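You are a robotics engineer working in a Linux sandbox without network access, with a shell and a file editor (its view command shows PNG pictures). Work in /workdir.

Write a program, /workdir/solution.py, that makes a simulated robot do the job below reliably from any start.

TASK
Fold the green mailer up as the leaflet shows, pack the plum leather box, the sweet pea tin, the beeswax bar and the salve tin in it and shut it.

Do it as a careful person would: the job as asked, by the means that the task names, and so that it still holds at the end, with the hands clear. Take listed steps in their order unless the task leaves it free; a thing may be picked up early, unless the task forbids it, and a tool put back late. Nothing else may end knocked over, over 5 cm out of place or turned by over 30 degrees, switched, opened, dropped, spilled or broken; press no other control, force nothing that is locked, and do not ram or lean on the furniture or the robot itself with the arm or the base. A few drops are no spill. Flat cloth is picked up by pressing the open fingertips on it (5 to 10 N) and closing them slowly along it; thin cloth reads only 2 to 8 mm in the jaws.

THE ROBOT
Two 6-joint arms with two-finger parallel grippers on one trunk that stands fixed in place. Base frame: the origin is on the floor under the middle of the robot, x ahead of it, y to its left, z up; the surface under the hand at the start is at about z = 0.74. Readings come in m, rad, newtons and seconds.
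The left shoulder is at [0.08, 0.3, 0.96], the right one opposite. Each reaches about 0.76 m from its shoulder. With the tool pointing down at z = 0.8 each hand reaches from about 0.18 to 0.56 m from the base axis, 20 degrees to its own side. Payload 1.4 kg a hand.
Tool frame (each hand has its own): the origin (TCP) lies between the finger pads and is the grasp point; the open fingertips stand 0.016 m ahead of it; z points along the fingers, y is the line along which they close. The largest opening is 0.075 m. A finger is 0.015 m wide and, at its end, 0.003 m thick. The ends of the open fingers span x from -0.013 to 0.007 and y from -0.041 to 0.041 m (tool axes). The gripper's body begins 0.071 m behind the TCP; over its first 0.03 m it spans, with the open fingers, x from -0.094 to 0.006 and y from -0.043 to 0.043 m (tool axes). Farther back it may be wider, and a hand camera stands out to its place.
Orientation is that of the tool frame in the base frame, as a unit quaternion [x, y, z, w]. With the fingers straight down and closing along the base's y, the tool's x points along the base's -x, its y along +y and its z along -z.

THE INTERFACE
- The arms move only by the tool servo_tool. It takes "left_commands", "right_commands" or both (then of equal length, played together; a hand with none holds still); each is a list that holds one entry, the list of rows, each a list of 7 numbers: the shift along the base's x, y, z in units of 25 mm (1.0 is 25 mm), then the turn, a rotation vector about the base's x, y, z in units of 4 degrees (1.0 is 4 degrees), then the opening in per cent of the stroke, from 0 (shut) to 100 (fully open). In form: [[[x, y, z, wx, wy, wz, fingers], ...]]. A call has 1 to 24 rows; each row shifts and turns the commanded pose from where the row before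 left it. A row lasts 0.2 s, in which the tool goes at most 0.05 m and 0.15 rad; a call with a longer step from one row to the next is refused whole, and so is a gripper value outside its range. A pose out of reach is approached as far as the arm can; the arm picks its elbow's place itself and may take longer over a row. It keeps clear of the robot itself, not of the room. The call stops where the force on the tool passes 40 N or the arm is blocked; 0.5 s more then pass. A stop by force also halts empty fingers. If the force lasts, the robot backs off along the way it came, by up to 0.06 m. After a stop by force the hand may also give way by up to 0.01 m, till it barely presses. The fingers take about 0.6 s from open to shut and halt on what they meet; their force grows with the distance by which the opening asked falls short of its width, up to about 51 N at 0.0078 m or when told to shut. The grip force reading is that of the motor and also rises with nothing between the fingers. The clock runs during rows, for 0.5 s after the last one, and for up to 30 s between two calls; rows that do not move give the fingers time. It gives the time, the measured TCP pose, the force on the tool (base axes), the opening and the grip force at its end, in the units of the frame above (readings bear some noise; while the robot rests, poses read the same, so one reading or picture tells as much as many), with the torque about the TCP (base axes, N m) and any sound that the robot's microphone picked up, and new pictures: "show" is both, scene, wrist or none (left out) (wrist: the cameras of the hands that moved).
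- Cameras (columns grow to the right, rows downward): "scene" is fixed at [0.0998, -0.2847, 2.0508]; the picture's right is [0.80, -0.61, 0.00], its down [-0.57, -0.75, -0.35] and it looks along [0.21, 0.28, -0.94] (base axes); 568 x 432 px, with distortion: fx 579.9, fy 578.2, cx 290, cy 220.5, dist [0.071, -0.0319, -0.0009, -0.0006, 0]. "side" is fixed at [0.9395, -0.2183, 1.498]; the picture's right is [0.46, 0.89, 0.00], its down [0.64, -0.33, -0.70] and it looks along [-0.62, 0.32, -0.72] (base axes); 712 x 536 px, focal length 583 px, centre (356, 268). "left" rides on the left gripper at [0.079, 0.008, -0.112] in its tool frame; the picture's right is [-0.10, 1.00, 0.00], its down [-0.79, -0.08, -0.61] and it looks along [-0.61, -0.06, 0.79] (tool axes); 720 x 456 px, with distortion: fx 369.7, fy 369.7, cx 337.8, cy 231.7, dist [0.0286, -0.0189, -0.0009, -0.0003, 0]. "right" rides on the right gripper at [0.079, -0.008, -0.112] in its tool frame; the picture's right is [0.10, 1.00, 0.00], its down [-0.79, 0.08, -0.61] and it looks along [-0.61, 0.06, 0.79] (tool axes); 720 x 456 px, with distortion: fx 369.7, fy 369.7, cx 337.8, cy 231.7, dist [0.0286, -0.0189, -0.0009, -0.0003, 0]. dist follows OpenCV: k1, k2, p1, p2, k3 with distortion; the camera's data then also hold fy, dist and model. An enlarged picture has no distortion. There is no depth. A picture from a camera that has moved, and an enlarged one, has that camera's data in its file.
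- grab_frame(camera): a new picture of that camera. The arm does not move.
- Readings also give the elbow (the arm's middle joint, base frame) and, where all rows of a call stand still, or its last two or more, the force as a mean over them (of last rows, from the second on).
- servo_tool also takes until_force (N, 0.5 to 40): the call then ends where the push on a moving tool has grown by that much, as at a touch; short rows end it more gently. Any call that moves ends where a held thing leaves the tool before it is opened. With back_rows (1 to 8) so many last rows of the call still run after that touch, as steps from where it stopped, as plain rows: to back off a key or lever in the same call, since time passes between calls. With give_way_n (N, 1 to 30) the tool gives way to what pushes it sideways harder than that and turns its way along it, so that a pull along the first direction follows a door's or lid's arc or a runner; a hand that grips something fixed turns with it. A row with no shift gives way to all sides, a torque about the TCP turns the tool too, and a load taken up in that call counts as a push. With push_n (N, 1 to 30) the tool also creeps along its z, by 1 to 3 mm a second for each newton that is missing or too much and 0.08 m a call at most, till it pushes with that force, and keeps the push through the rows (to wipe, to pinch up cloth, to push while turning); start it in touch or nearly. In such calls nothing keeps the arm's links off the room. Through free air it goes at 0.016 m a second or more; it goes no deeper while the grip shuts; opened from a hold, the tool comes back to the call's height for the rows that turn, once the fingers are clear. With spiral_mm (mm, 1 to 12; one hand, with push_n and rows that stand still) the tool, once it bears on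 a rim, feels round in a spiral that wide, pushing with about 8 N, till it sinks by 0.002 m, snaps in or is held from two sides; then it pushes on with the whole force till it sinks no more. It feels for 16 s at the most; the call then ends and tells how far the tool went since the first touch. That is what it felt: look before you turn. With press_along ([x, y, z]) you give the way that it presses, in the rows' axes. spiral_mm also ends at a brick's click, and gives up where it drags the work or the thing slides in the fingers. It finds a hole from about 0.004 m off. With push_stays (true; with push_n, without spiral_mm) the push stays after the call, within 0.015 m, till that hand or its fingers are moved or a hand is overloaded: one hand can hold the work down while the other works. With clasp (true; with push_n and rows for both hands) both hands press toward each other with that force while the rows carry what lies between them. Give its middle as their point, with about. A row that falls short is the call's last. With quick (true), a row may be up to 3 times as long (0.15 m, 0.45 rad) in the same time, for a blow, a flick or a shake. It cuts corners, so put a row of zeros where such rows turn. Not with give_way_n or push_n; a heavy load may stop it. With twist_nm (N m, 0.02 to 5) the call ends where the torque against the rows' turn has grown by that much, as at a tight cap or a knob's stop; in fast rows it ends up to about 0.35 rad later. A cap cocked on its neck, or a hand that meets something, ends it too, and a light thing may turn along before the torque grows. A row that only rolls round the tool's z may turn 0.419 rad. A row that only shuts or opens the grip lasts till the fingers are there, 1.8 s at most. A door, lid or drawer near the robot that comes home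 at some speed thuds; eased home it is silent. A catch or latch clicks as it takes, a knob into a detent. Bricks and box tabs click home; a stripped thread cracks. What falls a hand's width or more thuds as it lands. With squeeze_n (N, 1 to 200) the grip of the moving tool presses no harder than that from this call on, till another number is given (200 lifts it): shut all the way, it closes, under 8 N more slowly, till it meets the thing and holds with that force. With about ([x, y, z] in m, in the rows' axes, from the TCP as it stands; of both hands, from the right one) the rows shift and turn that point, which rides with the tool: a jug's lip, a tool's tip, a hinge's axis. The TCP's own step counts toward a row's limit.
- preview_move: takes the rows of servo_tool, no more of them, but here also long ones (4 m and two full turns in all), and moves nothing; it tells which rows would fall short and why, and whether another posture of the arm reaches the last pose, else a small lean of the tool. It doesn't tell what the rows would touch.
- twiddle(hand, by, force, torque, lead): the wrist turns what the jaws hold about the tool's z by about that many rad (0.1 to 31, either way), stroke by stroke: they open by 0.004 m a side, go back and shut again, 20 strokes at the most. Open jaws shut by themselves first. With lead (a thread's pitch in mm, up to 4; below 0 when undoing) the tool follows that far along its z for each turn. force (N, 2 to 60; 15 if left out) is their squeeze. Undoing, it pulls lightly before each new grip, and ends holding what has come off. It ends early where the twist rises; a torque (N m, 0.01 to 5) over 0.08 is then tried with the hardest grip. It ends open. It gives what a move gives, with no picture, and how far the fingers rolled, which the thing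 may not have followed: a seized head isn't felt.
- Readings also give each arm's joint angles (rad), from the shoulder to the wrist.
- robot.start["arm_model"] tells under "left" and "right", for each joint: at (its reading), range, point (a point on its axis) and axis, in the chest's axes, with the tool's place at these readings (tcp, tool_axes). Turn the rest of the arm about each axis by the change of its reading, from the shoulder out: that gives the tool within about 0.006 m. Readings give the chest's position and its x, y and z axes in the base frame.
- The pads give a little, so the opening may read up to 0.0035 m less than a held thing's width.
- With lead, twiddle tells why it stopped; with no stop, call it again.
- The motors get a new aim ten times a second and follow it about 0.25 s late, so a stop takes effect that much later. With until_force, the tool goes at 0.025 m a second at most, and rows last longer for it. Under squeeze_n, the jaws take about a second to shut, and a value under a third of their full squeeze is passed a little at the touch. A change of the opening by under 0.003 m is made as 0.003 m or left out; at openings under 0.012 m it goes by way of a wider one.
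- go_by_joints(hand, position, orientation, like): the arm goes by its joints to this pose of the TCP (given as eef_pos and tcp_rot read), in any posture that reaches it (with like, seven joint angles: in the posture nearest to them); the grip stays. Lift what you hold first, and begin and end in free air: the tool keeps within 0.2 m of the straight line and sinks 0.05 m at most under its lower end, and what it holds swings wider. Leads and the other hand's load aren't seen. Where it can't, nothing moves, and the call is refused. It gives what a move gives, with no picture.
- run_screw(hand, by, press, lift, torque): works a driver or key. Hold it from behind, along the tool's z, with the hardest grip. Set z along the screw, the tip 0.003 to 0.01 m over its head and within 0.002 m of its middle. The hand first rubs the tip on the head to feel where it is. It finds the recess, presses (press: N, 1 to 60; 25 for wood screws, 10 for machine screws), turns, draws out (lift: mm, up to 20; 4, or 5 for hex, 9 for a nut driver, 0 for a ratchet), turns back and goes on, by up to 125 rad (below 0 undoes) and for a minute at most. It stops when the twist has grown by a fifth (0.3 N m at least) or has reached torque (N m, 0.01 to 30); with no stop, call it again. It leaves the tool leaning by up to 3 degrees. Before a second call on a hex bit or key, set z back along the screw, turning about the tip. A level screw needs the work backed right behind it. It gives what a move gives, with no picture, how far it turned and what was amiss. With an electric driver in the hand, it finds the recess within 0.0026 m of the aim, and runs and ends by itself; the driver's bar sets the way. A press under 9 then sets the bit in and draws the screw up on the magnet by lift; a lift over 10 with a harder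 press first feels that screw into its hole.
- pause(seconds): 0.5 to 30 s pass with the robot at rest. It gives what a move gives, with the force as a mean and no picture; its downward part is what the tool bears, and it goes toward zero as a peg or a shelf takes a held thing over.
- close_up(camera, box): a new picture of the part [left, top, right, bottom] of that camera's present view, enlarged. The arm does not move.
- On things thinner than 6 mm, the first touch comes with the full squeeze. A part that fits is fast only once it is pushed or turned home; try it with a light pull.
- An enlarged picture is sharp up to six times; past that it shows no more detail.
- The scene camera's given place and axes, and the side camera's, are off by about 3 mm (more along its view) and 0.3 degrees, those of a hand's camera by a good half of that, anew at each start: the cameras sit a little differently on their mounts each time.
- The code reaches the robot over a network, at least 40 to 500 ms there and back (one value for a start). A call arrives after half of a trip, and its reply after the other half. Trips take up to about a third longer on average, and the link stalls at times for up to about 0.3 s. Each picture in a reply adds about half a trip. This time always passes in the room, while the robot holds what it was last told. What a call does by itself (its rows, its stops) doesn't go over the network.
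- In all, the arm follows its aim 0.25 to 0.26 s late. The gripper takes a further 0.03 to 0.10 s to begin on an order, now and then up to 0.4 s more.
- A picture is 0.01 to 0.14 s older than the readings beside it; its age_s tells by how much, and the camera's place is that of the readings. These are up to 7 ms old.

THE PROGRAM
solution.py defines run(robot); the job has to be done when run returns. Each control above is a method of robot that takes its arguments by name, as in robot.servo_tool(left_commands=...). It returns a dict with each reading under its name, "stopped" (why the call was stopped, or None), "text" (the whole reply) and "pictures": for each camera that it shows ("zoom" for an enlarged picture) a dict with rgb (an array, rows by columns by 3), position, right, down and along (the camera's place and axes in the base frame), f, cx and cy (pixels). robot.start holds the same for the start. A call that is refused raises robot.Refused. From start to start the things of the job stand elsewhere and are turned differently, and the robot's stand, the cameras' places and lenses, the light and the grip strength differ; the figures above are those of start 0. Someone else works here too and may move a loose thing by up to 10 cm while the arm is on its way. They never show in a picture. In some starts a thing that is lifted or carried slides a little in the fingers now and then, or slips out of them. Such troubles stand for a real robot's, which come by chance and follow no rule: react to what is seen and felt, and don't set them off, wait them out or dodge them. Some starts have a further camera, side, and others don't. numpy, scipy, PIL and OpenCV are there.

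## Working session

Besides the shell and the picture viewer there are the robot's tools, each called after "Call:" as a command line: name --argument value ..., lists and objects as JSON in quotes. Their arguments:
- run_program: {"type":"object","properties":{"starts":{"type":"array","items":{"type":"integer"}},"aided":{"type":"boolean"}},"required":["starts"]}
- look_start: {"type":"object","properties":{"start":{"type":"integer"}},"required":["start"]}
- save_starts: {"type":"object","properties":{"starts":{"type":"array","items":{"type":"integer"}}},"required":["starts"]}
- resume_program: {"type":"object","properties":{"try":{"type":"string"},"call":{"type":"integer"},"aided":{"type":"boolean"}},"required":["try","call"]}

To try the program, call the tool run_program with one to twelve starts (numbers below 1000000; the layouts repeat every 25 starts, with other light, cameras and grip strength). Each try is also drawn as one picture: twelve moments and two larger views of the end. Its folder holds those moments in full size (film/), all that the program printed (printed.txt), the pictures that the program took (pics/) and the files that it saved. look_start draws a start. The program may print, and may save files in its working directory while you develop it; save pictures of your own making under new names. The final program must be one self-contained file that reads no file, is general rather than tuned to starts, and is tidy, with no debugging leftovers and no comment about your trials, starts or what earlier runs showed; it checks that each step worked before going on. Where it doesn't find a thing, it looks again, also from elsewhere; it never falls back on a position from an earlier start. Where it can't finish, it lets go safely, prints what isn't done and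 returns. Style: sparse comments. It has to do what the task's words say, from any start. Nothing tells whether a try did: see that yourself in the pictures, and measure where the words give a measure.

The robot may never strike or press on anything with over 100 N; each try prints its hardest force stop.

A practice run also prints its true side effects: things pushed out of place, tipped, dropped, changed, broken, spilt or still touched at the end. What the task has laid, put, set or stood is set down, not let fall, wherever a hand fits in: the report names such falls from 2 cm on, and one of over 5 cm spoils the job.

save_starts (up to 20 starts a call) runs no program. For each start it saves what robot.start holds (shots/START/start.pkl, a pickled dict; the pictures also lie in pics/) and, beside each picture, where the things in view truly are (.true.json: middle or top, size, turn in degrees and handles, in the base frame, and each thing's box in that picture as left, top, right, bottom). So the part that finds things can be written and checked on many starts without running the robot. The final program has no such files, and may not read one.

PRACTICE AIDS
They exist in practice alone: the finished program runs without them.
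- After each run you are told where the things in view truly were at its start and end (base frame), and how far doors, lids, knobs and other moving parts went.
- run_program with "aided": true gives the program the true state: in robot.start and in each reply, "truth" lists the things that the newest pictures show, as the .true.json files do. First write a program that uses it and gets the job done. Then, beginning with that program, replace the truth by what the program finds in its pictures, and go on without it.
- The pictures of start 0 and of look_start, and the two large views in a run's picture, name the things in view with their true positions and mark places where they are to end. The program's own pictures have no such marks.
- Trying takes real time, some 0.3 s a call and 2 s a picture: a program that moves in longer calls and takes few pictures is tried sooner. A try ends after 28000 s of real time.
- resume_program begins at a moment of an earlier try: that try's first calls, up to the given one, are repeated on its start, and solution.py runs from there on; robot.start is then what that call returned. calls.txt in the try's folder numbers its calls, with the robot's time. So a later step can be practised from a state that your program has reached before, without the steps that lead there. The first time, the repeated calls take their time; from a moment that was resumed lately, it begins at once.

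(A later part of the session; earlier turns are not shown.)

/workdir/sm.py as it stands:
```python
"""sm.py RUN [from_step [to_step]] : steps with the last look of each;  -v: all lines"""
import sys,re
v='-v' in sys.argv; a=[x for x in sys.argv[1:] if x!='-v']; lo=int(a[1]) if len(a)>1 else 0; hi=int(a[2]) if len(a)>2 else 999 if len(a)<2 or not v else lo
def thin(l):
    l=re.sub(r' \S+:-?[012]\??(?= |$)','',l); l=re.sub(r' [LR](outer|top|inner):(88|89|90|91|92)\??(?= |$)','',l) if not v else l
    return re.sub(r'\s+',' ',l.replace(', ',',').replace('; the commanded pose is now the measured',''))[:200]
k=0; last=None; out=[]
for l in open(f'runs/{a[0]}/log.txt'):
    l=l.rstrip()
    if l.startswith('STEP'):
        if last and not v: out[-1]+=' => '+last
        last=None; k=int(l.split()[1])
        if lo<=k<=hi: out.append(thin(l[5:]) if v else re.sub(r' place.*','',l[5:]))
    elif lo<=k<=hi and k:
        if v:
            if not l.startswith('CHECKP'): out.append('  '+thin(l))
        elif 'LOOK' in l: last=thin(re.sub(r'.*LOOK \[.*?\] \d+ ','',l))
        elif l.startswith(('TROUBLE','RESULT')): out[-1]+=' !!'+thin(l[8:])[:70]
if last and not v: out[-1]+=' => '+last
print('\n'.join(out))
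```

```bash
cd /workdir; cat src/h_lid.py
```

```text
# Shutting: angles of the lid and the tuck, the tool's lean toward the robot, the push away from the robot.
LOWER = ((12, 68, -5, 0), (28, 68, -8, 0), (42, 68, -6, 0))
TUCK_IN = ((48, 80, 0, 1.8), (50, 96, 12, 3.1), (51, 108, 19, 3.7), (52, 115, 22, 4), (68, 113, 30, 3.5))
PRESS = ((72, 14), (81, 8), (90, 4))
LID_END, LID_PRESS = 0.2635, 12


class Lid(Work):
    """The strokes that fold the tuck and the wings and shut the lid."""

    def plan_tuck(self, hand, angle, lid):
        s, now = SIDE[hand], self.belief.angles
        states = [{'tuck': a, 'lid': np.interp(a, (max(40, now['tuck']), angle), (now['lid'], lid))} for a in steps(now['tuck'], angle, 13)]
        frames = np.array([self.belief.poses(state)['tuck'] for state in states])
        options, strokes = list(product(range(20, 86, 5), (1, -1), (24, 34), (45, 66))), []
        for slant, sign, along, across in options:
            z = -np.cos(rad(slant)) * EX - s * np.sin(rad(slant)) * EY
            path = frames @ by_tip(facing(z, sign * np.cross(EZ, z)), LID_END * EX + mm(along, s * across, 1.4))
            strokes.append([shifted(path[0], -0.06 * path[0][:3, 2]), *path[[0, *range(len(path))]]])
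        stations = [Station(self.room(hand), 0.044), Station(self.room(hand, None, ['tuck']), 0.044)]
        stations += [Station(self.room(hand, state, ['tuck']), 0.004) for state in states]
        best, worst = choose(hand, np.array(strokes), stations, [((slant - 50) / 20) ** 2 for slant, *_ in options])
        log('   tuck', hand, round(worst), options[best])
        if worst < TIGHT:
            entry, _, *path = strokes[best]
            plan = Plan(worst, hand, Aim(entry, 0.044), [Aim(T, 0) for T in path])
            plan.states = states
            return plan

    def fold_tuck(self, plan):
        """Pinch the tuck and turn it."""
        hand, (grip, *arc) = plan.hand, self.begin(plan)
        self.move({hand: [Aim(shifted(grip.T, -0.045 * grip.T[:3, 2]), rows=2), Aim(grip.T)]}, 0.015)
        self.move({hand: [Aim(grip.T, 0.015), Aim(grip.T, 0, rows=3)]}, rest=1, squeeze_n=40)
        self.move({hand: arc}, 0.012, 0.11, rest=1)
        self.report()
        self.creased('tuck', plan.states[-1]['tuck'] - 5)
        back = [aim for aim, state in zip(arc, plan.states[1:]) if state['tuck'] > self.belief.angles['tuck'] - 7][::-1]
        T = back[-1].T
        self.move({hand: back + [Aim(T, 0.03, rows=4), Aim(shifted(T, -0.06 * T[:3, 2]))]}, 0.018, 0.13, squeeze_n=200)

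    def plan_wing(self, hand):
        """One open finger swings the wing round, while the other passes behind the lid."""
        s, wing, now, gap = SIDE[hand], f'{hand} wing', self.belief.angles, 0.066
        angles = steps(min(now[wing], 90) - 1, 135, 14)
        states = [{wing: a, 'lid': now['lid'] + 8 * np.cos(rad(a)) * min((a - angles[0]) / 20, 1)} for a in angles]
        frames = [self.belief.poses(state)[wing] for state in states]
        points = [apply(frame, mm(192, s * 140, -3 * np.clip(np.cos(rad(a)) * 2, 0, 1))) for a, frame in zip(angles, frames)]
        points.insert(0, points[0] - 0.018 * frames[0][:3, 2])
        lid, options, strokes = self.belief.poses()['lid'][:3, :3], list(product(range(20, 61, 8), (0, -12, 12, 24))), []
        for slant, swing in options:
            R = lid @ rot(EX, s * rad(swing)) @ facing(-np.sin(rad(slant)) * EX - s * np.cos(rad(slant)) * EY, EX)
            strokes.append([by_tip(R, point, TIP + (0.005, np.sign(R[:, 1] @ lid[:, 2]) * gap / 2, 0)) for point in points])
        pushes = [1.15 * crease(wing, a, angles[0]) / 0.044 * frame[:3, 2] for a, frame in zip(angles, frames)]
        stations = [Station(self.room(hand), gap)] + [Station(self.room(hand, state, [wing]), gap, push) for state, push in zip(states, pushes)]
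        best, worst = choose(hand, np.array(strokes), stations, [((slant - 36) / 10) ** 2 + (swing / 8) ** 2 for slant, swing in options])
        log('   wing', hand, round(worst), options[best])
        if worst < TIGHT:
            entry, *path = strokes[best]
            return Plan(worst, hand, Aim(entry, gap), [Aim(T, gap, push) for T, push in zip(path, pushes)])

    def fold_wing(self, plan, gap):
        """Swing a wing round and squeeze it flat against the lid."""
        hand, path = plan.hand, self.begin(plan)
        self.move({hand: path[:1]}, 0.01)
        self.move({hand: path[1:]}, 0.007)
        self.report()
        T = path[-1].T
        self.move({hand: [Aim(T, 0.03, path[-1].push, 3), Aim(T, gap, rows=2)]}, rest=2, squeeze_n=200)
        self.report()
        self.move({hand: [Aim(T, plan.entry.gap, rows=3), Aim(shifted(T, 0.06 * SIDE[hand] * self.belief.M[:3, 1]))]}, 0.018)
        self.creased(f'{hand} wing', 158)

    def plan_backstop(self, hand):
        """The shut fingers set on the table with their straight edge along the back wall."""
        s, gap, options = SIDE[hand], 0.006, list(product((45, 50, 55, 60), (30, 40, 50, 60), (1, 4)))
        poses = self.belief.M @ np.array([by_tip(rot(EZ, -s * rad(swing)) @ rot(EX, -s * rad(lean)) @ DOWN, mm(74, s * y, 4.7)) for lean, y, swing in options])
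        strokes = np.stack([pose(p=self.belief.M[:3, :3] @ mm(22, s * 10, 25)) @ poses, poses], 1)
        stations = [Station(self.room(hand, alone=True), gap), Station(self.space(None, ['back', 'lid', 'floor', f'{hand} back ear', *SIDES[hand]]), gap, -CLAMP * EZ)]
        best, worst = choose(hand, strokes, stations, [((y - 30) / 10) ** 2 + swing / 2 for _, y, swing in options])
        log('   backstop', hand, round(worst), options[best])
        if worst < TIGHT:
            return Plan(worst, hand, Aim(strokes[best, 0], gap), [Aim(poses[best], gap)])

    def backstop(self, plan):
        hand, (aim,) = plan.hand, self.begin(plan)
        out = self.belief.M[:3, 0]
        self.move({hand: [Aim(shifted(aim.T, 0.008 * (out + EZ)))]}, 0.012)
        self.settle([hand], 0.003)
        self.touch({hand: [Aim(shifted(aim.T, 0.003 * EZ)), Aim(aim.T, push=-2 * EZ, rows=2), Aim(aim.T, push=-CLAMP * EZ)]})
        self.hold(hand, 0.025 * (out + EZ), 'back')

    def shutting(self, slope, tucking):
        """Moments of shutting: fold angles, the point between the fingertips, the jaws' line and opening, the push.

        While the lid is high, the tool leans toward the robot by up to this slope more."""
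        now, moments = self.belief.angles, []
        fallen = now['back'] - 90
        keys = [key for key in LOWER if key[0] > now['lid'] + fallen + 5] + [*TUCK_IN] * tucking
        for lid, tuck, lean, force in [(now['lid'] + fallen, now['tuck'], keys[0][2], 0), *keys]:
            state, high = {'lid': lid - fallen, 'tuck': tuck}, np.interp(lid, (0, 44), (1, 0))
            frames, across = panel_poses(np.eye(4), {**now, **state}), rot(EY, -rad(lean + high * slope)) @ EX
            tip, normal = apply(frames['tuck'], (LID_END + 0.037) * EX), frames['lid'][:3, 2]
            gap = min(max((frames['lid'][:3, 3] - tip) @ normal / (across @ normal), 0.03) + 0.04 * high, 0.073)
            moments.append((state, tip + gap / 2 * across, across, gap, (force, 0, -1.6)))
        state, middle, across, gap, _ = moments[0]
        moments.insert(0, (state, middle + mm(-10, 0, 36), across, gap, (0, 0, 0)))
        for lid, lean in PRESS:
            state, across = {'lid': lid - fallen, 'tuck': 166 - 0.85 * lid if tucking else now['tuck']}, rot(EY, -rad(lean)) @ EX
            tip = apply(panel_poses(np.eye(4), {**now, **state})['lid'], (LID_END - 0.04) * EX)
            moments.append((state, tip - 0.035 * across, across, 0.07, (0, 0, -2.5)))
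        state, middle, across, gap, _ = moments[-1]
        return moments + [(state, middle, across, gap, (0, 0, -LID_PRESS)), (state, middle + 0.09 * EZ, across, gap, (0, 0, 0))]

    def plan_shut(self, hand, slope, tucking):
        """One finger leads the lid down while the other bends the tuck in behind the front wall."""
        M, s, moments = self.belief.M, SIDE[hand], self.shutting(slope, tucking)
        options, strokes = list(product((-50, -35, -20, 0), (0, 10, 20, 30), (0, 10, 20), (1, -1))), []
        for y, first, last, sign in options:
            rolls = np.interp([state['lid'] for state, *_ in moments], (0, 50), (first, last))
            strokes.append([M @ by_tip(rot(across, -s * rad(roll)) @ facing(np.cross(EY, across), sign * EY), middle + mm(0, s * y, 0),
                                       TIP + (0.006 * s * sign * min(roll / 8, 1), 0, 0)) for (_, middle, across, _, _), roll in zip(moments, rolls)])
        stations = [Station(self.room(hand, state, alone=True), gap, M[:3, :3] @ push) for state, _, _, gap, push in moments]
        wish = [((y + 35) / 10) ** 2 + (first / 15) ** 2 + (last / 8) ** 2 + (slope / 15) ** 2 for y, first, last, _ in options]
        best, worst = choose(hand, np.array(strokes), stations, wish)
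        log('   shut', hand, slope, round(worst), options[best], [round(1000 * station.gap) for station in stations])
        if worst < TIGHT:
            entry, *path, _, _ = (Aim(T, station.gap, station.push) for T, station in zip(strokes[best], stations))
            return Plan(worst + wish[best], hand, entry, path)

    def shut(self, plan, tucking):
        hand, path = plan.hand, self.begin(plan)
        lower, pressing = path[:-len(PRESS)], path[-len(PRESS):]
        self.move({hand: [Aim(shifted(path[0].T, 0.012 * EZ), path[0].gap)]}, 0.012)
        for fold in ('lid', 'tuck'):
            self.belief.loosen(fold, rad(30))
        if tucking:
            self.move({hand: lower[:-4]}, 0.008, 0.06)
            self.report()
            self.insist(hand, lower[-4:])
        self.move({hand: pressing if tucking else path}, 0.008, 0.06)
        self.report()
        self.press(hand, path[-1].T, LID_PRESS)

    def insist(self, hand, path):
        """Follow a path aim by aim, each time making up for what the hand has been pushed off it."""
        lead = np.zeros(3)
        for k, aim in enumerate(path + path[-1:] * 2):
            self.move({hand: [Aim(shifted(aim.T, lead), aim.gap, aim.push)]}, 0.006, 0.05)
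            miss = (aim.T - self.arms[hand].T)[:3, 3]
            lead = np.clip(lead + 0.8 * miss, -0.02, 0.02)
            log('      lead', (lead @ self.belief.M[:3, :3] * 1000).round(1))
            self.report()
            if k >= len(path) - 1 and miss[2] > -0.005:
                return

    def plan_press(self, hand):
        """The open fingertips on the front of the lid, once the tuck is in."""
        strokes = self.belief.M @ np.array([[by_tip(R, mm(-25, 25 * SIDE[hand], z)) for z in (125, 72)] for R in HOLDING])
        stations = [Station(self.room(hand, alone=True), 0.04), Station(self.room(hand, None, PANELS, True), 0.04, -HOLD * EZ)]
        best, worst = choose(hand, strokes, stations, 50 * (1 + HOLDING[:, 2, 2]))
        if worst < TIGHT:
            return Plan(worst, hand, Aim(strokes[best, 0], 0.04), [Aim(strokes[best, 1], 0.04)])

    def press(self, hand, T, force):
        self.touch({hand: [Aim(T, push=-2.5 * EZ)]})
        self.move({hand: [Aim(T, push=-force * EZ, rows=4)]}, rest=2)
        self.report()
        self.move({hand: [Aim(T, push=-2 * EZ, rows=2), Aim(shifted(T, 0.02 * EZ), rows=4), Aim(shifted(T, 0.09 * EZ))]}, 0.012)
        self.report()
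```

```bash
cd /workdir; F='s/ ?[LR](be|fe|inner|outer|top):[-0-9?()]+//g'; python3 sm.py 048_start126 30 36 -v | sed -E "$F" | cut -c1-170
```

```text
30 fold the tuck 1 place [ 0.406 -0.001 0.041] None None
   astride right 0 (34,-12)
  434 686s r [-14,-105,90] e[-2,0,-2] F[1,0,2] g36
   LOOK [74,37] 435 686s dM [0.5,-2.2] 0.1 back:89 front:89
   LOOK [476,363] 439 686s dM [0.1,-2.3] -0.0 back:89 front:89
  440 692s r [-14,-106,40] e[-2,-1,-2] F[1,0,2] g36
  441 695s r [-14,-106,40] e[-2,-1,-2] F[0,-1,3] g9
  443 696s r [-11,-103,42] e[1,3,0] F[0,2,14] g9
   tuck left 12 (65,1,34,66)
  445 702s l [59,117,253] e[-9,-3,-4] F[-7,-1,-2] g44
  446 703s l [67,119,254] e[-1,-1,-3] F[-6,-2,0] g44
   LOOK [130,106] 447 703s dM [0.5,-1.6] -0.3 back:89 front:89
  449 705s l [66,62,229] e[-2,-4,-3] F[6,2,0] g44
  451 707s l [66,62,229] e[-2,-4,-3] F[3,0,0] g2
  453 712s l [58,62,192] e[-6,-4,1] F[-6,-1,4] g2
   MID 454 712s dM [1.5,-1.6] -1.3 Lwing:-5(0) back:89 front:89 lid:-6(0) tuck:104(-0)
  456 716s l [28,118,239] e[-1,-2,0] F[4,0,-3] g30
   LOOK [765,607] 460 716s dM [-0.1,-1.9] -0.6 back:89 front:89 lid:-6(-1) tuck:49
31 fold the left wing 1 place [ 0.407 -0.001 -0.434] right side
   wing left 0 (36,0)
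  462 729s l [122,142,118] e[-2,-1,-4] F[0,0,2] g66
   LOOK [106,82] 463 729s dM [0.3,-2.8] -0.7 back:89 front:89 lid:-6?(-1) tuck:49
  465 731s l [105,143,123] e[-1,0,1] F[8,1,-1] g66
  467 735s l [76,65,125] e[1,-3,-1] F[-8,2,2] g66
   MID 468 735s dM [-0.7,-2.9] 0.3 Lwing:146(0) back:89 front:89 lid:-4(-1) tuck:49?
   force left [ 1.3 -0.5 0.3] ff [ 2.4 -2.4 -0.3]
  470 738s l [76,64,125] e[1,-5,-1] F[-2,0,2] g16
   MID 471 738s dM [0.3,-2.8] 0.3 Lwing:167(0) back:89? front:89 lid:-6(-1) tuck:49
  473 740s l [73,129,121] e[-2,0,-4] F[-4,0,1] g66
   LOOK [623,536] 477 740s dM [0.5,-2.8] 0.2 Lwing:90 back:89? front:89 lid:-6(-1) tuck:49
32 fold the right wing 1 place [ 0.407 -0.001 -0.185] right side
  478 745s r [-14,-107,39] e[-2,-1,-3] F[0,1,-2] g9
  479 746s r [-14,-107,40] e[-2,-1,-2] F[2,1,-2] g33
  480 747s r [-12,-106,92] e[0,0,0] F[0,-1,-2] g33
   astride left 3 (34,-24)
  481 754s l [-56,93,132] e[-32,-11,40] F[0,-1,2] g36 r [-84,-270,157] e[10,30,-17] F[-1,0,-4] g40
  482 755s l [-26,104,88] e[-1,-1,-4] F[-1,-1,2] g36 r [-96,-299,174] e[-1,0,0] F[0,0,-3] g40
   LOOK [93,56] 483 755s dM [0.8,-3.5] 0.3 Lwing:90 back:89 front:89 tuck:49
  484 757s l [-26,105,39] e[-1,0,-3] F[0,0,2] g36
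  485 760s l [-25,104,39] e[-1,0,-3] F[0,0,3] g9
  487 761s l [-22,102,42] e[2,-2,0] F[0,2,13] g9
   wing right 0 (36,0)
  489 767s r [106,-203,171] e[-17,-60,50] F[-7,3,0] g66
  490 770s r [123,-141,122] e[-1,1,0] F[4,-1,-1] g66
   LOOK [94,76] 491 770s dM [1.7,-1.9] -0.4 Lwing:89(91) back:89 front:89 tuck:49?
  493 771s r [106,-142,120] e[1,1,-3] F[7,-1,-2] g66
  495 775s r [77,-67,126] e[3,2,1] F[-6,-2,1] g66
   MID 496 775s dM [0.7,-2.9] -0.4 Lwing:89(91) Rwing:143(0) back:89 front:89 lid:-3(-1) tuck:49
   force right [1.7 1.5 0. ] ff [ 2.4 2.4 -0.3]
  498 779s r [79,-65,127] e[4,4,2] F[-2,-1,2] g16
   MID 499 779s dM [1.7,-2.9] -0.4 Lwing:89?(91) Rwing:164(0) back:89? front:89 lid:-6(-1) tuck:49
  501 781s r [74,-131,122] e[-1,-3,-4] F[-6,3,0] g66
   LOOK [684,571] 505 781s dM [0.7,-2.9] -0.4 Lwing:89 Rwing:89 back:89? front:89 lid:-6(0) tuck:49
33 crease the lid 1 place [ 0.408 -0. -0.635] left side
  506 789s l [-28,103,39] e[-1,-1,-3] F[-3,1,4] g9
  507 790s l [-28,104,39] e[-1,0,-3] F[-1,1,1] g33
  508 792s l [-27,103,92] e[0,-1,0] F[-1,1,-2] g33
   backstop left 0 (60,50,4)
   backstop right 0 (60,50,4)
  509 798s l [106,112,78] e[10,52,48] F[0,0,2] g6 r [-80,-259,150] e[16,39,-24] F[4,0,1] g40
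  510 800s l [94,58,25] e[-2,-2,-5] F[2,0,1] g6 r [-97,-303,173] e[-2,-2,-1] F[4,0,1] g40
   LOOK [71,65] 511 800s dM [1.8,-2.4] -0.3 Lwing:89 Rwing:89 back:89 front:89 lid:-1(0) tuck:49
  512 802s l [79,48,10] e[-3,-2,-2] F[7,1,-3] g6
  513 803s l [80,48,11] e[-2,-2,-1] F[-7,0,2] g6
  514 804s l [82,52,12] e[0,2,-1] F[-7,-1,2] g6
  515 806s l [74,51,9] e[0,1,4] F[-4,3,16] g5
   shut right 15 1 (-20,30,10,-1) [70,70,64,55,54,70,70,70,70,70]
   shut right 25 1 (-20,20,10,-1) [70,70,64,54,53,70,70,70,70,70]
   shut right 35 1 (-20,10,10,-1) [73,73,65,53,53,70,70,70,70,70]
  516 811s r [68,26,268] e[-1,0,-7] F[-2,-1,0] g70
   LOOK [63,55] 517 811s dM [1.4,-1.6] -0.3 Lwing:89 Rwing:89? back:89 front:89 lid:-1(0) tuck:49
  518 813s r [78,24,242] e[-1,-1,-9] F[5,4,1] g70
  519 818s r [-45,23,110] e[9,-3,41] F[2,3,3] g65
  520 820s r [-56,21,70] e[0,-4,1] F[-4,-5,5] g71
   MID 521 820s dM [1.4,-0.6] -0.3 Lwing:89 Rwing:89? back:91(88) front:90 lid:86(0) tuck:51(49)
   force right [-0.1 0.6 -2.6] ff [ 0. 0. -2.5]
  522 821s r [-56,21,70] e[0,-4,1] F[-6,-4,5] g71
  523 823s r [-55,23,70] e[1,-3,1] F[-2,0,13] g71
   MID 524 823s dM [1.4,-0.6] -0.3 Lwing:89 Rwing:89? back:91(88) front:90 lid:87(0) tuck:44(49)
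  525 827s r [-55,24,158] e[1,-2,-1] F[0,1,-2] g71
   MID 526 827s dM [1.4,-0.6] -0.3 Lwing:89 Rwing:89? back:91(88) front:91 lid:53(0) tuck:46(49)
   LOOK [261,200] 530 827s dM [0.3,-2.2] -0.5 Lwing:89 Rwing:89? back:91 front:91 lid:53 tuck:46
34 shut the lid 1 place [ 0.409 0. -0.511] left back
   shut right 15 1 (-20,0,10,-1) [46,46,56,49,44,41,46,70,70,70,70,70]
   shut right 25 1 (-20,0,10,-1) [46,46,56,49,44,41,46,70,70,70,70,70]
   shut right 35 1 (-20,0,10,-1) [46,46,56,49,44,41,46,70,70,70,70,70]
  531 833s r [-64,25,175] e[0,-1,-1] F[-6,-5,-2] g47
   LOOK [51,47] 532 833s dM [0.4,-1.5] -0.5 Lwing:89 Rwing:89? back:91 front:91 lid:53 tuck:46(48)
  533 834s r [-54,23,148] e[0,-2,-4] F[0,1,2] g47
  534 836s r [-34,22,131] e[0,-4,-4] F[-7,-7,0] g56
   MID 535 836s dM [0.4,-1.5] -0.5 Lwing:89 Rwing:89? back:90(92) front:91 lid:57(52) tuck:58(48)
   force right [1.6 0.1 0.2] ff [ 1.8 0. -1.6]
  536 838s r [-37,21,126] e[-4,-4,-3] F[2,6,2] g50
   lead [3.1 3.4 2.1]
   MID 537 838s dM [0.4,-2.5] 0.5 Lwing:89 Rwing:89? back:89(92) front:91 lid:62(52) tuck:66(48)
   force right [ 3.5 0.4 -1. ] ff [ 3.1 -0. -1.6]
  538 840s r [-36,20,121] e[-8,-8,-5] F[0,4,2] g45
   lead [7.2 7.4 4.8]
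   MID 539 840s dM [0.4,-2.5] 0.5 tilt3 Lwing:89 Rwing:89? back:89(92) front:91 lid:67(52) tuck:75(48
   force right [ 4.9 0.9 -1.5] ff [ 3.7 -0. -1.6]
  540 841s r [-34,20,121] e[-12,-13,-5] F[-2,4,4] g42
   lead [10.9 11.7 4.9]
   MID 541 841s dM [1.4,-3.5] 1.5 tilt4 Lwing:89 Rwing:89? back:89(92) front:91 lid:67(52) tuck:84(48
   force right [ 6.4 1.7 -2.1] ff [ 4. 0. -1.6]
  542 843s r [-46,19,86] e[-18,-18,-11] F[-7,0,6] g45
   lead [16.9 16.4 9.5]
   MID 543 843s dM [1.4,-3.5] 1.5 Lwing:89 Rwing:89? back:87(92) front:91 lid:82(52) tuck:78(48)
   force right [ 8.1 2.6 -3.2] ff [ 3.5 0. -1.6]
  544 846s r [-60,23,70] e[0,-3,1] F[-4,-4,4] g70
   MID 545 846s dM [1.4,-2.5] 0.5 Lwing:89 Rwing:89? back:91 front:91 lid:87(52) tuck:52(48)
   force right [ 0.1 0.8 -3.9] ff [ 0. 0. -2.5]
  546 847s r [-59,23,70] e[0,-3,1] F[-6,-4,4] g70
  547 849s r [-59,26,70] e[1,0,1] F[-1,2,14] g70
   MID 548 849s dM [1.4,-2.5] 0.5 Lwing:89 Rwing:89? back:91 front:91 lid:87(52) tuck:44(48)
  549 852s r [-59,25,160] e[1,-1,0] F[0,2,-1] g70
   MID 550 852s dM [1.4,-2.5] 0.5 Lwing:89 Rwing:89? back:91 front:91 lid:55(52) tuck:45(48)
   LOOK [285,216] 554 852s dM [0.4,-2.7] -0.5 Lwing:89 Rwing:89?(85) back:91 front:91 lid:55 tuck:45
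  555 858s l [98,47,31] e[0,-1,1] F[-8,0,2] g6
  556 863s l [-99,301,173] e[-2,0,-1] F[4,0,1] g40 r [-103,-299,174] e[-1,0,0] F[4,2,0] g40
   LOOK [356,312] 560 863s dM [0.5,-2.5] -0.5 Lwing:89 Rwing:89(85) back:91 front:91 lid:55 tuck:45
35 shut the lid 2 place [ 0.405 -0.001 1.505] None None
   backstop left 0 (55,30,4)
   backstop right 0 (55,30,4)
  561 871s r [93,-39,25] e[-3,1,-5] F[0,-2,2] g6
   LOOK [27,27] 562 871s dM [1.2,-2.1] -0.4 Lwing:89? Rwing:89(85) back:91 front:91 lid:55 tuck:45?
  563 873s r [81,-29,10] e[-1,1,-2] F[8,1,-3] g6
  564 876s r [74,-29,5] e[0,1,0] F[4,-2,17] g5
   shut left 15 0 (-35,0,20,1) [47,47,56,49,44,41,46,70,70,70,70,70]
   shut left 25 0 (-35,0,20,1) [47,47,56,49,44,41,46,70,70,70,70,70]
   shut left 35 0 (-35,0,20,1) [47,47,56,49,44,41,46,70,70,70,70,70]
  566 880s l [-68,-43,173] e[-2,-3,-2] F[-4,5,-2] g47
   LOOK [45,42] 567 880s dM [1.4,-2.4] -0.4 Lwing:89? Rwing:89(85) back:91 front:91 lid:55 tuck:45
  568 882s l [-59,-39,145] e[-3,1,-5] F[-2,1,0] g47
  569 883s l [-34,-39,132] e[-1,2,-4] F[-7,5,1] g56
   MID 570 883s dM [1.4,-2.4] -0.4 Lwing:89? Rwing:89(85) back:90(92) front:91 lid:58(53) tuck:58(45)
   force left [ 1.8 -0.3 -0.9] ff [ 1.8 -0. -1.6]
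  571 886s l [-39,-40,127] e[-5,1,-2] F[2,-4,3] g48
   lead [ 4.3 -0.6 1.5]
   MID 572 886s dM [0.4,-3.4] 0.6 tilt1 Lwing:89? Rwing:89(85) back:89(92) front:91 lid:65(53) tuck:6
   force left [ 3.9 -0.3 -2.2] ff [ 3.1 0. -1.6]
  573 887s l [-41,-40,122] e[-14,1,-4] F[-1,-5,3] g45
   lead [11.7 -0.8 3.7]
   MID 574 887s dM [0.4,-3.4] 0.6 tilt1 Lwing:89? Rwing:89(85) back:89(92) front:91 lid:67(53) tuck:7
   force left [ 6.1 -0.2 -2.6] ff [ 3.7 -0. -1.6]
  575 889s l [-40,-40,118] e[-21,1,-7] F[-2,-4,4] g41
   lead [19.1 -1.2 6.7]
   MID 576 889s dM [0.4,-3.4] 0.6 tilt1 Lwing:89? Rwing:89(85) back:89(92) front:91 lid:68(53) tuck:8
   force left [ 7.7 0. -2.3] ff [ 4. -0. -1.6]
  577 891s l [-48,-40,87] e[-28,2,-13] F[-8,0,7] g44
   lead [20. -1.5 11.5]
   MID 578 891s dM [0.4,-3.4] 0.6 Lwing:89? Rwing:89(85) back:87(92) front:91 lid:83(53) tuck:75(45)
   force left [ 9.4 -0.6 -3.5] ff [ 3.5 -0. -1.6]
  579 894s l [-61,-36,71] e[-1,4,1] F[-6,5,4] g70
   MID 580 894s dM [0.4,-2.4] 0.6 Lwing:89? Rwing:89(85) back:91 front:91 lid:87(53) tuck:51(45)
   force left [-0.3 -0.7 -2.4] ff [ 0. 0. -2.5]
  581 895s l [-60,-37,72] e[0,4,2] F[-5,5,4] g70
  582 897s l [-59,-39,73] e[1,1,3] F[-3,2,14] g70
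   MID 583 897s dM [0.4,-2.4] 0.6 Lwing:89? Rwing:89(85) back:91 front:91 lid:87(53) tuck:44(45)
  584 900s l [-59,-42,162] e[1,-2,2] F[-1,2,-3] g70
   MID 585 900s dM [0.4,-3.4] 0.6 Lwing:89? Rwing:89(85) back:91 front:91 lid:55(53) tuck:45
   LOOK [345,276] 589 900s dM [-0.3,-3.0] 0.3 Lwing:89? Rwing:89(85) back:91 front:91 lid:55 tuck:45
  590 906s r [100,-30,26] e[1,1,-3] F[-8,0,2] g6
  591 911s l [-89,304,174] e[-3,1,0] F[3,-1,1] g40 r [-105,-297,175] e[-1,-1,1] F[4,0,0] g40
   LOOK [353,308] 595 911s dM [0.6,-2.9] -0.4 Lwing:89 Rwing:89(86) back:91 front:91 lid:55 tuck:45
36 shut the lid 3 place [ 0.402 -0.001 1.357] None None
   backstop left 0 (55,30,4)
   backstop right 0 (55,30,4)
  596 919s l [92,38,24] e[-4,-2,-5] F[-2,0,2] g6
   LOOK [27,26] 597 919s dM [0.9,-2.7] -0.4 Lwing:89(88) Rwing:89?(86) back:91 front:91 lid:55 tuck:45
  598 921s l [78,28,9] e[-4,-2,-3] F[5,1,-2] g6
  599 922s l [80,29,12] e[-2,-1,0] F[0,0,-2] g6
  600 924s l [73,28,9] e[-1,-2,4] F[2,2,18] g5
   shut right 15 0 (-35,0,20,-1) [47,47,56,49,44,41,46,70,70,70,70,70]
   shut right 25 0 (-35,0,20,-1) [47,47,56,49,44,41,46,70,70,70,70,70]
   shut right 35 0 (-35,0,20,-1) [47,47,56,49,44,41,46,70,70,70,70,70]
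  602 929s r [-66,41,171] e[-1,1,-3] F[-4,-5,-1] g48
   LOOK [45,33] 603 929s dM [0.6,-2.6] -0.3 Lwing:89 Rwing:89?(86) back:91 front:91 lid:55 tuck:45
  604 931s r [-55,40,146] e[0,0,-4] F[-1,1,2] g48
  605 932s r [-32,36,132] e[1,-4,-4] F[-7,-6,-1] g56
   MID 606 932s dM [0.6,-2.6] -0.3 Lwing:89 Rwing:89?(86) back:90 front:91 lid:58(57) tuck:55(45)
   force right [ 1.8 0.6 -1.1] ff [ 1.8 0. -1.6]
  607 935s r [-37,37,124] e[-4,-3,-5] F[1,4,3] g48
   lead [3.4 2.5 4.2]
   MID 608 935s dM [-0.4,-1.5] -0.3 Lwing:89 Rwing:89?(86) back:89(91) front:91 lid:67(57) tuck:56(45
   force right [ 3.5 0. -0.6] ff [ 3.1 0. -1.6]
  609 937s r [-39,36,122] e[-12,-6,-8] F[-2,2,2] g43
   lead [10. 5.6 7. ]
   MID 610 937s dM [-0.4,-1.5] -0.3 tilt2 Lwing:89 Rwing:89?(86) back:89(91) front:91 lid:69(57) tuck
   force right [ 5.2 0.2 -0.9] ff [ 3.7 0. -1.6]
  611 938s r [-41,37,115] e[-22,-9,-14] F[-6,-2,5] g41
   lead [19.4 8.1 12.5]
   MID 612 938s dM [-0.4,-1.5] -0.3 tilt2 Lwing:89 Rwing:89?(86) back:89(91) front:91 lid:71(57) tuck
   force right [ 7.5 0.9 -1.3] ff [ 4. 0. -1.6]
  613 940s r [-46,36,84] e[-28,-12,-21] F[-8,-1,7] g44
   lead [20.3 11.5 19. ]
   MID 614 940s dM [-0.4,-1.5] -0.3 Lwing:89 Rwing:89?(86) back:88(91) front:91 lid:85(57) tuck:67(45
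   force right [ 8.3 1.1 -0.8] ff [ 3.5 -0. -1.6]
  615 943s r [-60,36,71] e[-1,-4,1] F[-6,-5,4] g70
   MID 616 943s dM [-0.4,-1.5] -0.3 Lwing:89 Rwing:89?(86) back:91 front:91 lid:87(57) tuck:51(45)
   force right [ 0.4 1.3 -3.9] ff [ 0. 0. -2.5]
  617 944s r [-60,36,71] e[-1,-4,1] F[-4,-4,4] g70
  618 946s r [-60,40,72] e[-1,-1,2] F[-2,0,14] g70
   MID 619 946s dM [-0.4,-1.5] -0.3 Lwing:89 Rwing:89?(86) back:91 front:91 lid:87(57) tuck:43(45)
  620 950s r [-57,42,160] e[2,1,0] F[0,-1,-3] g70
   MID 621 950s dM [-0.4,-1.5] -0.3 Lwing:89 Rwing:89?(86) back:91 front:91 lid:56 tuck:45
   LOOK [296,256] 625 950s dM [-0.2,-2.4] 0.1 Lwing:89(87) Rwing:89?(85) back:91 front:91 lid:56 tuck
  626 954s l [96,30,28] e[-2,0,-2] F[-8,0,1] g6
  627 959s l [-91,301,174] e[-4,-1,0] F[3,0,0] g40 r [-99,-298,173] e[-2,0,-1] F[4,1,1] g40
   LOOK [348,306] 631 959s dM [0.1,-2.3] -0.5 Lwing:89(87) Rwing:89(85) back:91 front:91 lid:55 tuck:45
```

```bash
cd /workdir; F='s/ ?[LR](be|fe|inner|outer|top|wing):[-0-9?()]+//g'; awk '/^STEP .* shut the lid 1/,0' runs/043_start112/log.txt | grep -v CHECKP | sed -E "$F" | cut -c1-150 | head -70; grep -n "TUCK_IN =\|LOWER =\|SHUT" /tmp/src_043/h_lid.py; cat src/b_model.py | head -60
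```

```text
STEP 33 shut the lid 1 place [ 0.408 -0.007  0.219] left side
484 838s l [-3, 105, 40] e[-3, 0, -3] F[-2, 0, 4] g9  
485 839s l [-3, 105, 39] e[-3, 0, -3] F[0, 1, 3] g33  
486 841s l [0, 105, 92] e[0, 0, 0] F[-1, -1, -3] g33  
   backstop left 0 (60, 50, 4)
   backstop right 0 (60, 50, 4)
487 848s l [83, 150, 131] e[-13, 89, 102] F[-7, -2, 1] g6 r [-65, -216, 143] e[35, 72, -32] F[5, 0, 0] g40  
488 850s l [91, 59, 24] e[-5, -1, -5] F[-1, 0, 3] g6 r [-99, -295, 171] e[0, -2, -3] F[5, 1, 0] g40  
   LOOK [72, 65] 489 850s dM [-3.1, -1.5] 0.0  back:89 front:89 lid:-1(0) tuck:50?
490 852s l [78, 50, 7] e[-4, 0, -6] F[8, 1, -3] g6  
491 854s l [79, 50, 10] e[-3, 0, -2] F[0, 0, -3] g6  
492 855s l [83, 50, 13] e[1, 0, 0] F[0, 0, -2] g6  
493 857s l [74, 49, 8] e[0, -1, 3] F[-3, 1, 17] g5  
   shut right 15 1 (0, 30, 10, -1) [70, 70, 64, 55, 54, 56, 49, 44, 41, 46, 70, 70, 70]
   shut right 25 0 (-35, 30, 10, -1) [70, 70, 64, 54, 53, 56, 49, 44, 41, 46, 70, 70, 70]
   shut right 35 0 (-35, 20, 10, -1) [73, 73, 65, 53, 53, 56, 49, 44, 41, 46, 70, 70, 70]
494 863s r [68, 40, 268] e[-1, 0, -8] F[2, 1, 3] g70  
   LOOK [50, 37] 495 863s dM [-3.4, 0.3] -0.0  back:89 front:89 lid:-1(0) tuck:49
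496 865s r [78, 38, 246] e[0, -2, -6] F[-2, 0, 1] g70  
497 870s r [-29, 36, 136] e[0, -4, 1] F[4, 5, 4] g57  
   MID 498 870s dM [-2.4, 0.3] -0.0  back:91(88) front:90 lid:48(0) tuck:78(50)
      force right [ 2.7  0.9 -3.1] ff [ 2.5  0.  -1.6]
499 873s r [-28, 36, 131] e[0, -5, 3] F[0, 3, 4] g49  
      lead [ 0.2  4.5 -2.5]
   MID 500 873s dM [-2.4, 0.3] -0.0  back:91(88) front:90 lid:49(0) tuck:96(50)
      force right [ 4.6  0.9 -3. ] ff [ 4.2  0.  -1.6]
501 874s r [-24, 36, 125] e[2, -9, 3] F[0, 4, 3] g45  
      lead [-1.3  8.4 -3.1]
   MID 502 874s dM [-2.4, 0.3] -0.0  back:90(88) front:90 lid:52(0) tuck:115(50)
      force right [ 5.5  1.6 -3.7] ff [ 5.   0.  -1.6]
503 877s r [-12, 41, 125] e[12, -7, 6] F[1, 4, 2] g40  
      lead [-11.    7.5  -5.7]
   MID 504 877s dM [-3.4, 1.3] -0.0  back:90(88) front:90 lid:42(0) tuck:130(50)
      force right [ 3.8  1.5 -3. ] ff [ 5.3  0.  -1.6]
505 880s r [-20, 44, 106] e[22, -4, 18] F[3, 4, 3] g46  
      lead [-20.    3.9 -16.4]
   MID 506 880s dM [-3.4, 1.3] -0.0  back:90(88) front:90 lid:50(0) tuck:130(50)
      force right [ 1.7  1.3 -4.6] ff [ 4.8  0.  -1.6]
507 882s r [-50, 42, 72] e[5, 1, 3] F[-4, -5, 3] g70  
   MID 508 882s dM [-4.4, 1.3] -0.0  back:91(88) front:90 lid:84(0) tuck:69(50)
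      force right [-0.3  0.5 -5.1] ff [ 0.   0.  -2.5]
509 884s r [-50, 42, 72] e[5, 1, 3] F[-4, -4, 4] g70  
510 886s r [-49, 43, 71] e[6, 2, 2] F[-1, 0, 12] g70  
   MID 511 886s dM [-4.4, 1.3] -0.0  back:91(88) front:91(89) lid:86(0) tuck:58(50)
512 890s r [-55, 38, 160] e[1, -3, 1] F[-2, -1, -3] g70  
   MID 513 890s dM [-5.4, 1.3] -0.0  back:91(88) front:91(89) lid:53(0) tuck:59(50)
   LOOK [321, 266] 517 890s dM [-3.8, -1.4] -0.7  back:91 front:91 lid:53 tuck:59
518 897s l [97, 49, 26] e[-4, 2, -4] F[-8, -1, 4] g6  
519 902s l [-97, 308, 173] e[-5, 2, -1] F[4, 0, 0] g40 r [-104, -296, 170] e[-5, -2, -4] F[4, 2, 0] g40  
   LOOK [475, 437] 523 902s dM [-3.5, -1.4] -0.2  back:91 front:91 lid:52 tuck:59
STEP 34 shut the lid 2 place [ 0.403 -0.006  1.187] None None
   backstop left 0 (60, 40, 1)
   backstop right 0 (60, 40, 1)
524 911s r [92, -52, 26] e[-3, -2, -4] F[-3, 0, 2] g7  
   LOOK [32, 20] 525 911s dM [-2.7, -1.6] -0.1  back:91(93) front:91 lid:52 tuck:59?
526 913s r [78, -43, 10] e[-3, -3, -3] F[6, 0, -3] g7  
527 914s r [78, -41, 13] e[-4, -1, 0] F[7, -1, -2] g7  
528 915s r [79, -41, 11] e[-3, -1, -1] F[6, -1, -2] g7  
529 918s r [74, -40, 7] e[0, 0, 2] F[-4, -3, 17] g6  
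   shut left 15 0 (-35, 0, 10, 1) [56, 56, 56, 49, 44, 41, 46, 70, 70, 70]
   shut left 25 0 (-35, 0, 10, 1) [56, 56, 56, 49, 44, 41, 46, 70, 70, 70]
   shut left 35 0 (-35, 0, 10, 1) [56, 56, 56, 49, 44, 41, 46, 70, 70, 70]
530 922s l [-61, -40, 165] e[-3, 0, -2] F[-5, 6, -2] g56  
   LOOK [50, 47] 531 922s dM [-3.0, -2.1] -0.0  back:91 front:91 lid:52 tuck:59(61)
532 924s l [-48, -39, 142] e[0, 2, -2] F[-1, -1, 2] g56  
533 926s l [-30, -37, 133] e[5, 4, -2] F[-6, 4, 0] g56  
   MID 534 926s dM [-2.0, -2.2] -0.0  back:90(92) front:91 lid:52 tuck:77(61)
      force left [ 1.6 -0.3  0.1] ff [ 2.5  0.  -1.6]
535 929s l [-29, -37, 126] e[5, 4, -3] F[2, -5, 2] g48  
      lead [-4.4 -3.7  2.4]
4:SHUT = ((12, 68, -5, 0), (28, 68, -8, 0), (42, 68, -6, 0.5), (48, 80, 0, 2.5), (50, 96, 12, 4.2), (51, 108, 19, 5), (52, 115, 22, 5.3), (68, 113, 30, 4.8))
100:        keys = [key for key in SHUT if key[0] > min(now['lid'] + fallen + 5, 47)]


# The blank, in its own frame: origin under the middle of the floor, x toward the lid, y to the left.
CARD = 0.0028


class Panel:
    def __init__(self, parent, point, axis, outline, holes=()):
        self.parent, self.axis, self.point = parent, np.array(axis, float), mm(*point, 500 * CARD)
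        self.rings = [np.array(ring, float) / 1000 for ring in (outline, *holes)]
        self.length = np.ptp(self.rings[0] @ self.axis[:2])
        hull = cv2.convexHull(np.array(outline, np.float32))[:, 0] / 1000
        sides = np.roll(hull, -1, 0) - hull
        self.walls = np.c_[sides[:, 1], -sides[:, 0]] / np.linalg.norm(sides, axis=1)[:, None]
        self.limits = (self.walls * hull).sum(1)
        spots, normals = [], []
        for k, ring in enumerate(self.rings):
            ahead = np.roll(ring, -1, 0)
            sense = np.sign((ring[:, 0] * ahead[:, 1] - ring[:, 1] * ahead[:, 0]).sum()) * (-1 if k else 1)
            for a, b in zip(ring, ahead):
                n = int(round(np.linalg.norm(b - a) / 0.005))
                for t in (np.arange(n) + 0.5) / max(n, 1):
                    spots.append([*(a + t * (b - a)), 0])
                    normals.append(sense * unit([b[1] - a[1], a[0] - b[0], 0]))
        self.spots, self.normals = np.array(spots), np.array(normals)
        self.corners = np.r_[np.c_[hull, 0 * hull[:, 0]], self.spots[::5]] + CARD / 2 * EZ

    def beyond(self, flat):
        return (self.walls @ flat.T - self.limits[:, None]).max(0)


def make_panels():
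    def both(half):
        return half + [(x, -y) for x, y in half[::-1]]

    def wide(half):
        return half + [(-x, y) for x, y in half[::-1]]

    slots = [[(a * 21.5, b * 98.8), (a * 49, b * 98.8), (a * 49, b * 104), (a * 21.5, b * 104)]
             for a in (1, -1) for b in (1, -1)]
    panels = {
        'floor': Panel(None, (0, 0), EZ, both([(-66.5, 108.2), (66.5, 108.2)]), slots),
        'front': Panel('floor', (-66.5, 0), EY, both(
            [(-123.3, 2), (-124.8, 5.6), (-128.4, 9.5), (-134, 11.3), (-134, 105), (-66.5, 105)])),
        'back': Panel('floor', (66.5, 0), -EY, both([(66.5, 105), (134.2, 105)])),
        'lid': Panel('back', (134.2, 0), -EY, both([(134.2, 97.5), (263.5, 97.5)])),
        'tuck': Panel('lid', (263.5, 0), -EY, both(
            [(263.5, 91.8), (302, 91.8), (311, 90.3), (317.7, 86.5), (323.3, 78.8), (325, 70)]))}
    ear = [(70, 104.8), (70, 162.5), (73.5, 166.6), (116, 166.6), (129, 142.5), (131.3, 104.8)]
    for hand, s in SIDE.items():
        for name, parent, at, outline in (
                ('front ear', 'front', 104.8, [(-x, y) for x, y in ear]),
                ('back ear', 'back', 104.8, ear),
                ('outer', 'floor', 108.2, wide([(68, 108.2), (68, 176.3)])),
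                ('top', hand + ' outer', 176.3, wide([(64, 176.3), (64, 183.1)])),
                ('inner', hand + ' top', 183.1, wide([(62.8, 183.1), (60.5, 248.3)])),
                ('wing', 'lid', 96, [(137, 96), (139, 106.5), (143, 115), (151, 126), (162.3, 136.3),
                                     (191.8, 155.2), (235.8, 155.2), (257.6, 96)])):
            panels[f'{hand} {name}'] = Panel(parent, (0, s * at), s * EX, [(x, s * y) for x, y in outline])
    for name, panel in panels.items():
```

```bash
cd /workdir; F='s/ ?[LR](be|fe|inner|outer|top):[-0-9?()]+//g'; awk '/^535 929s/,0' runs/043_start112/log.txt | grep -v CHECKP | sed -E "$F" | cut -c1-150 | head -50; grep -rh "tuck:" runs/041*/log.txt | sed -E "$F" | cut -c1-130 | tail -22
```

```text
535 929s l [-29, -37, 126] e[5, 4, -3] F[2, -5, 2] g48  
      lead [-4.4 -3.7  2.4]
   MID 536 929s dM [-2.0, -2.2] -0.0  Lwing:91? Rwing:91 back:89(92) front:91 lid:55(51) tuck:101(61)
      force left [ 2.6 -0.2 -0.5] ff [ 4.2 -0.  -1.6]
537 931s l [-29, -37, 126] e[7, 7, -1] F[1, -4, 2] g45  
      lead [-6.5 -6.8  1. ]
   MID 538 931s dM [-2.0, -2.2] -0.0  Lwing:91? Rwing:91 back:89(92) front:91 lid:56(51) tuck:108(61)
      force left [ 3.  -0.5 -1. ] ff [ 5.   0.  -1.6]
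539 932s l [-30, -37, 122] e[6, 11, -1] F[1, -4, 3] g42  
      lead [ -5.9 -10.3   0.6]
   MID 540 932s dM [-2.0, -2.2] -0.0  Lwing:91? Rwing:91 back:89(92) front:91 lid:57(51) tuck:112(61)
      force left [ 3.4 -0.9 -1.1] ff [ 5.3  0.  -1.6]
541 935s l [-37, -40, 94] e[7, 10, 0] F[-1, 1, 4] g45  
      lead [ -6.7 -10.1  -0.2]
   MID 542 935s dM [-2.0, -2.2] 1.0  Lwing:91? Rwing:91 back:89(92) front:91 lid:69(51) tuck:112(61)
      force left [ 2.8 -0.9 -0.9] ff [ 4.8  0.  -1.6]
543 938s l [-60, -40, 66] e[1, 1, -3] F[-4, 6, 1] g70  
   MID 544 938s dM [-5.0, -2.1] -0.0  Lwing:91? Rwing:91 back:91 front:89(91) lid:90(51) tuck:90(61)
      force left [-0.5 -0.  -1.7] ff [ 0.   0.  -2.5]
545 939s l [-61, -40, 66] e[0, 1, -3] F[-4, 4, 2] g70  
546 942s l [-59, -42, 67] e[2, -1, -2] F[-1, -2, 12] g70  
   MID 547 942s dM [-5.0, -2.1] -0.0  Lwing:91? Rwing:91 back:91 front:89(91) lid:91(51) tuck:89(61)
548 943s l [-62, -40, 64] e[0, 1, -95] F[-3, 4, 1] g70  ['left hand out of reach, approached as far as the arm can: row 3 (row 3: the arm would meet t
TROUBLE Stopped('a hand was held up (out of reach)') 
550 945s r [100, -43, 25] e[1, -2, -4] F[-7, 0, 2] g7  
551 947s l [-81, -30, 66] e[-5, 8, -12] F[4, -5, -1] g70  
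   LOOK [427, 338] 555 947s dM [-3.7, -0.9] 0.1  Lwing:91? Rwing:91 back:91 front:89 lid:91(113) tuck:89(62)
RESULT None
   MID 556 947s dM [-3.7, -0.9] 0.1  Lwing:91? Rwing:91 back:91 front:89 lid:91(113) tuck:89(62)
END 10:52:01 cpu 177
   LOOK [60, 50] 489 912s dM [0.4, -0.1] 0.1  Lwing:97 Rwing:97 back:89 front:90 lid:-1 tuck:51
   LOOK [43, 39] 493 923s dM [1.2, -0.8] 0.1  Lwing:97? Rwing:97 back:89 front:90 lid:-1 tuck:51
   MID 496 931s dM [0.2, -0.8] -0.9  Lwing:96 Rwing:96 back:91(89) front:90 lid:57(-1) tuck:68(51)
   MID 499 934s dM [2.2, -0.8] 0.1  Lwing:96 Rwing:96 back:91(89) front:90 lid:61(-1) tuck:83(51)
   MID 502 937s dM [2.2, -0.8] 0.1  Lwing:96 Rwing:96 back:90 front:90 lid:64(-1) tuck:98(51)
   MID 505 940s dM [2.2, -0.8] 0.1  Lwing:96 Rwing:96 back:89 front:90 lid:62(-1) tuck:108(51)
   MID 508 944s dM [2.2, -0.8] 0.1  Lwing:96 Rwing:96 back:89 front:90 lid:78(-1) tuck:110(51)
   MID 510 948s dM [1.2, -0.8] 0.1  Lwing:96 Rwing:96 back:90 front:90 lid:76(-1) tuck:100(51)
   MID 512 950s dM [1.2, -0.8] 0.1  Lwing:96 Rwing:96 back:90 front:90 lid:81(-1) tuck:97(51)
   MID 514 952s dM [1.2, -0.8] 0.1  Lwing:96 Rwing:97 back:90 front:90 lid:81(-1) tuck:97(51)
   MID 516 955s dM [2.2, -0.8] 0.1  Lwing:96 Rwing:97 back:90 front:90 lid:82(-1) tuck:96(51)
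   MID 518 958s dM [1.2, -0.8] 0.1  Lwing:96 Rwing:97 back:90 front:90 lid:81(-1) tuck:97(51)
   LOOK [349, 272] 523 962s dM [-0.6, -0.1] 0.1  Lwing:96 Rwing:97 back:90 front:90 lid:81 tuck:97(90)
   LOOK [455, 396] 529 974s dM [-1.0, 0.9] 0.0  Lwing:96 Rwing:96 back:90 front:90 lid:81 tuck:97
```

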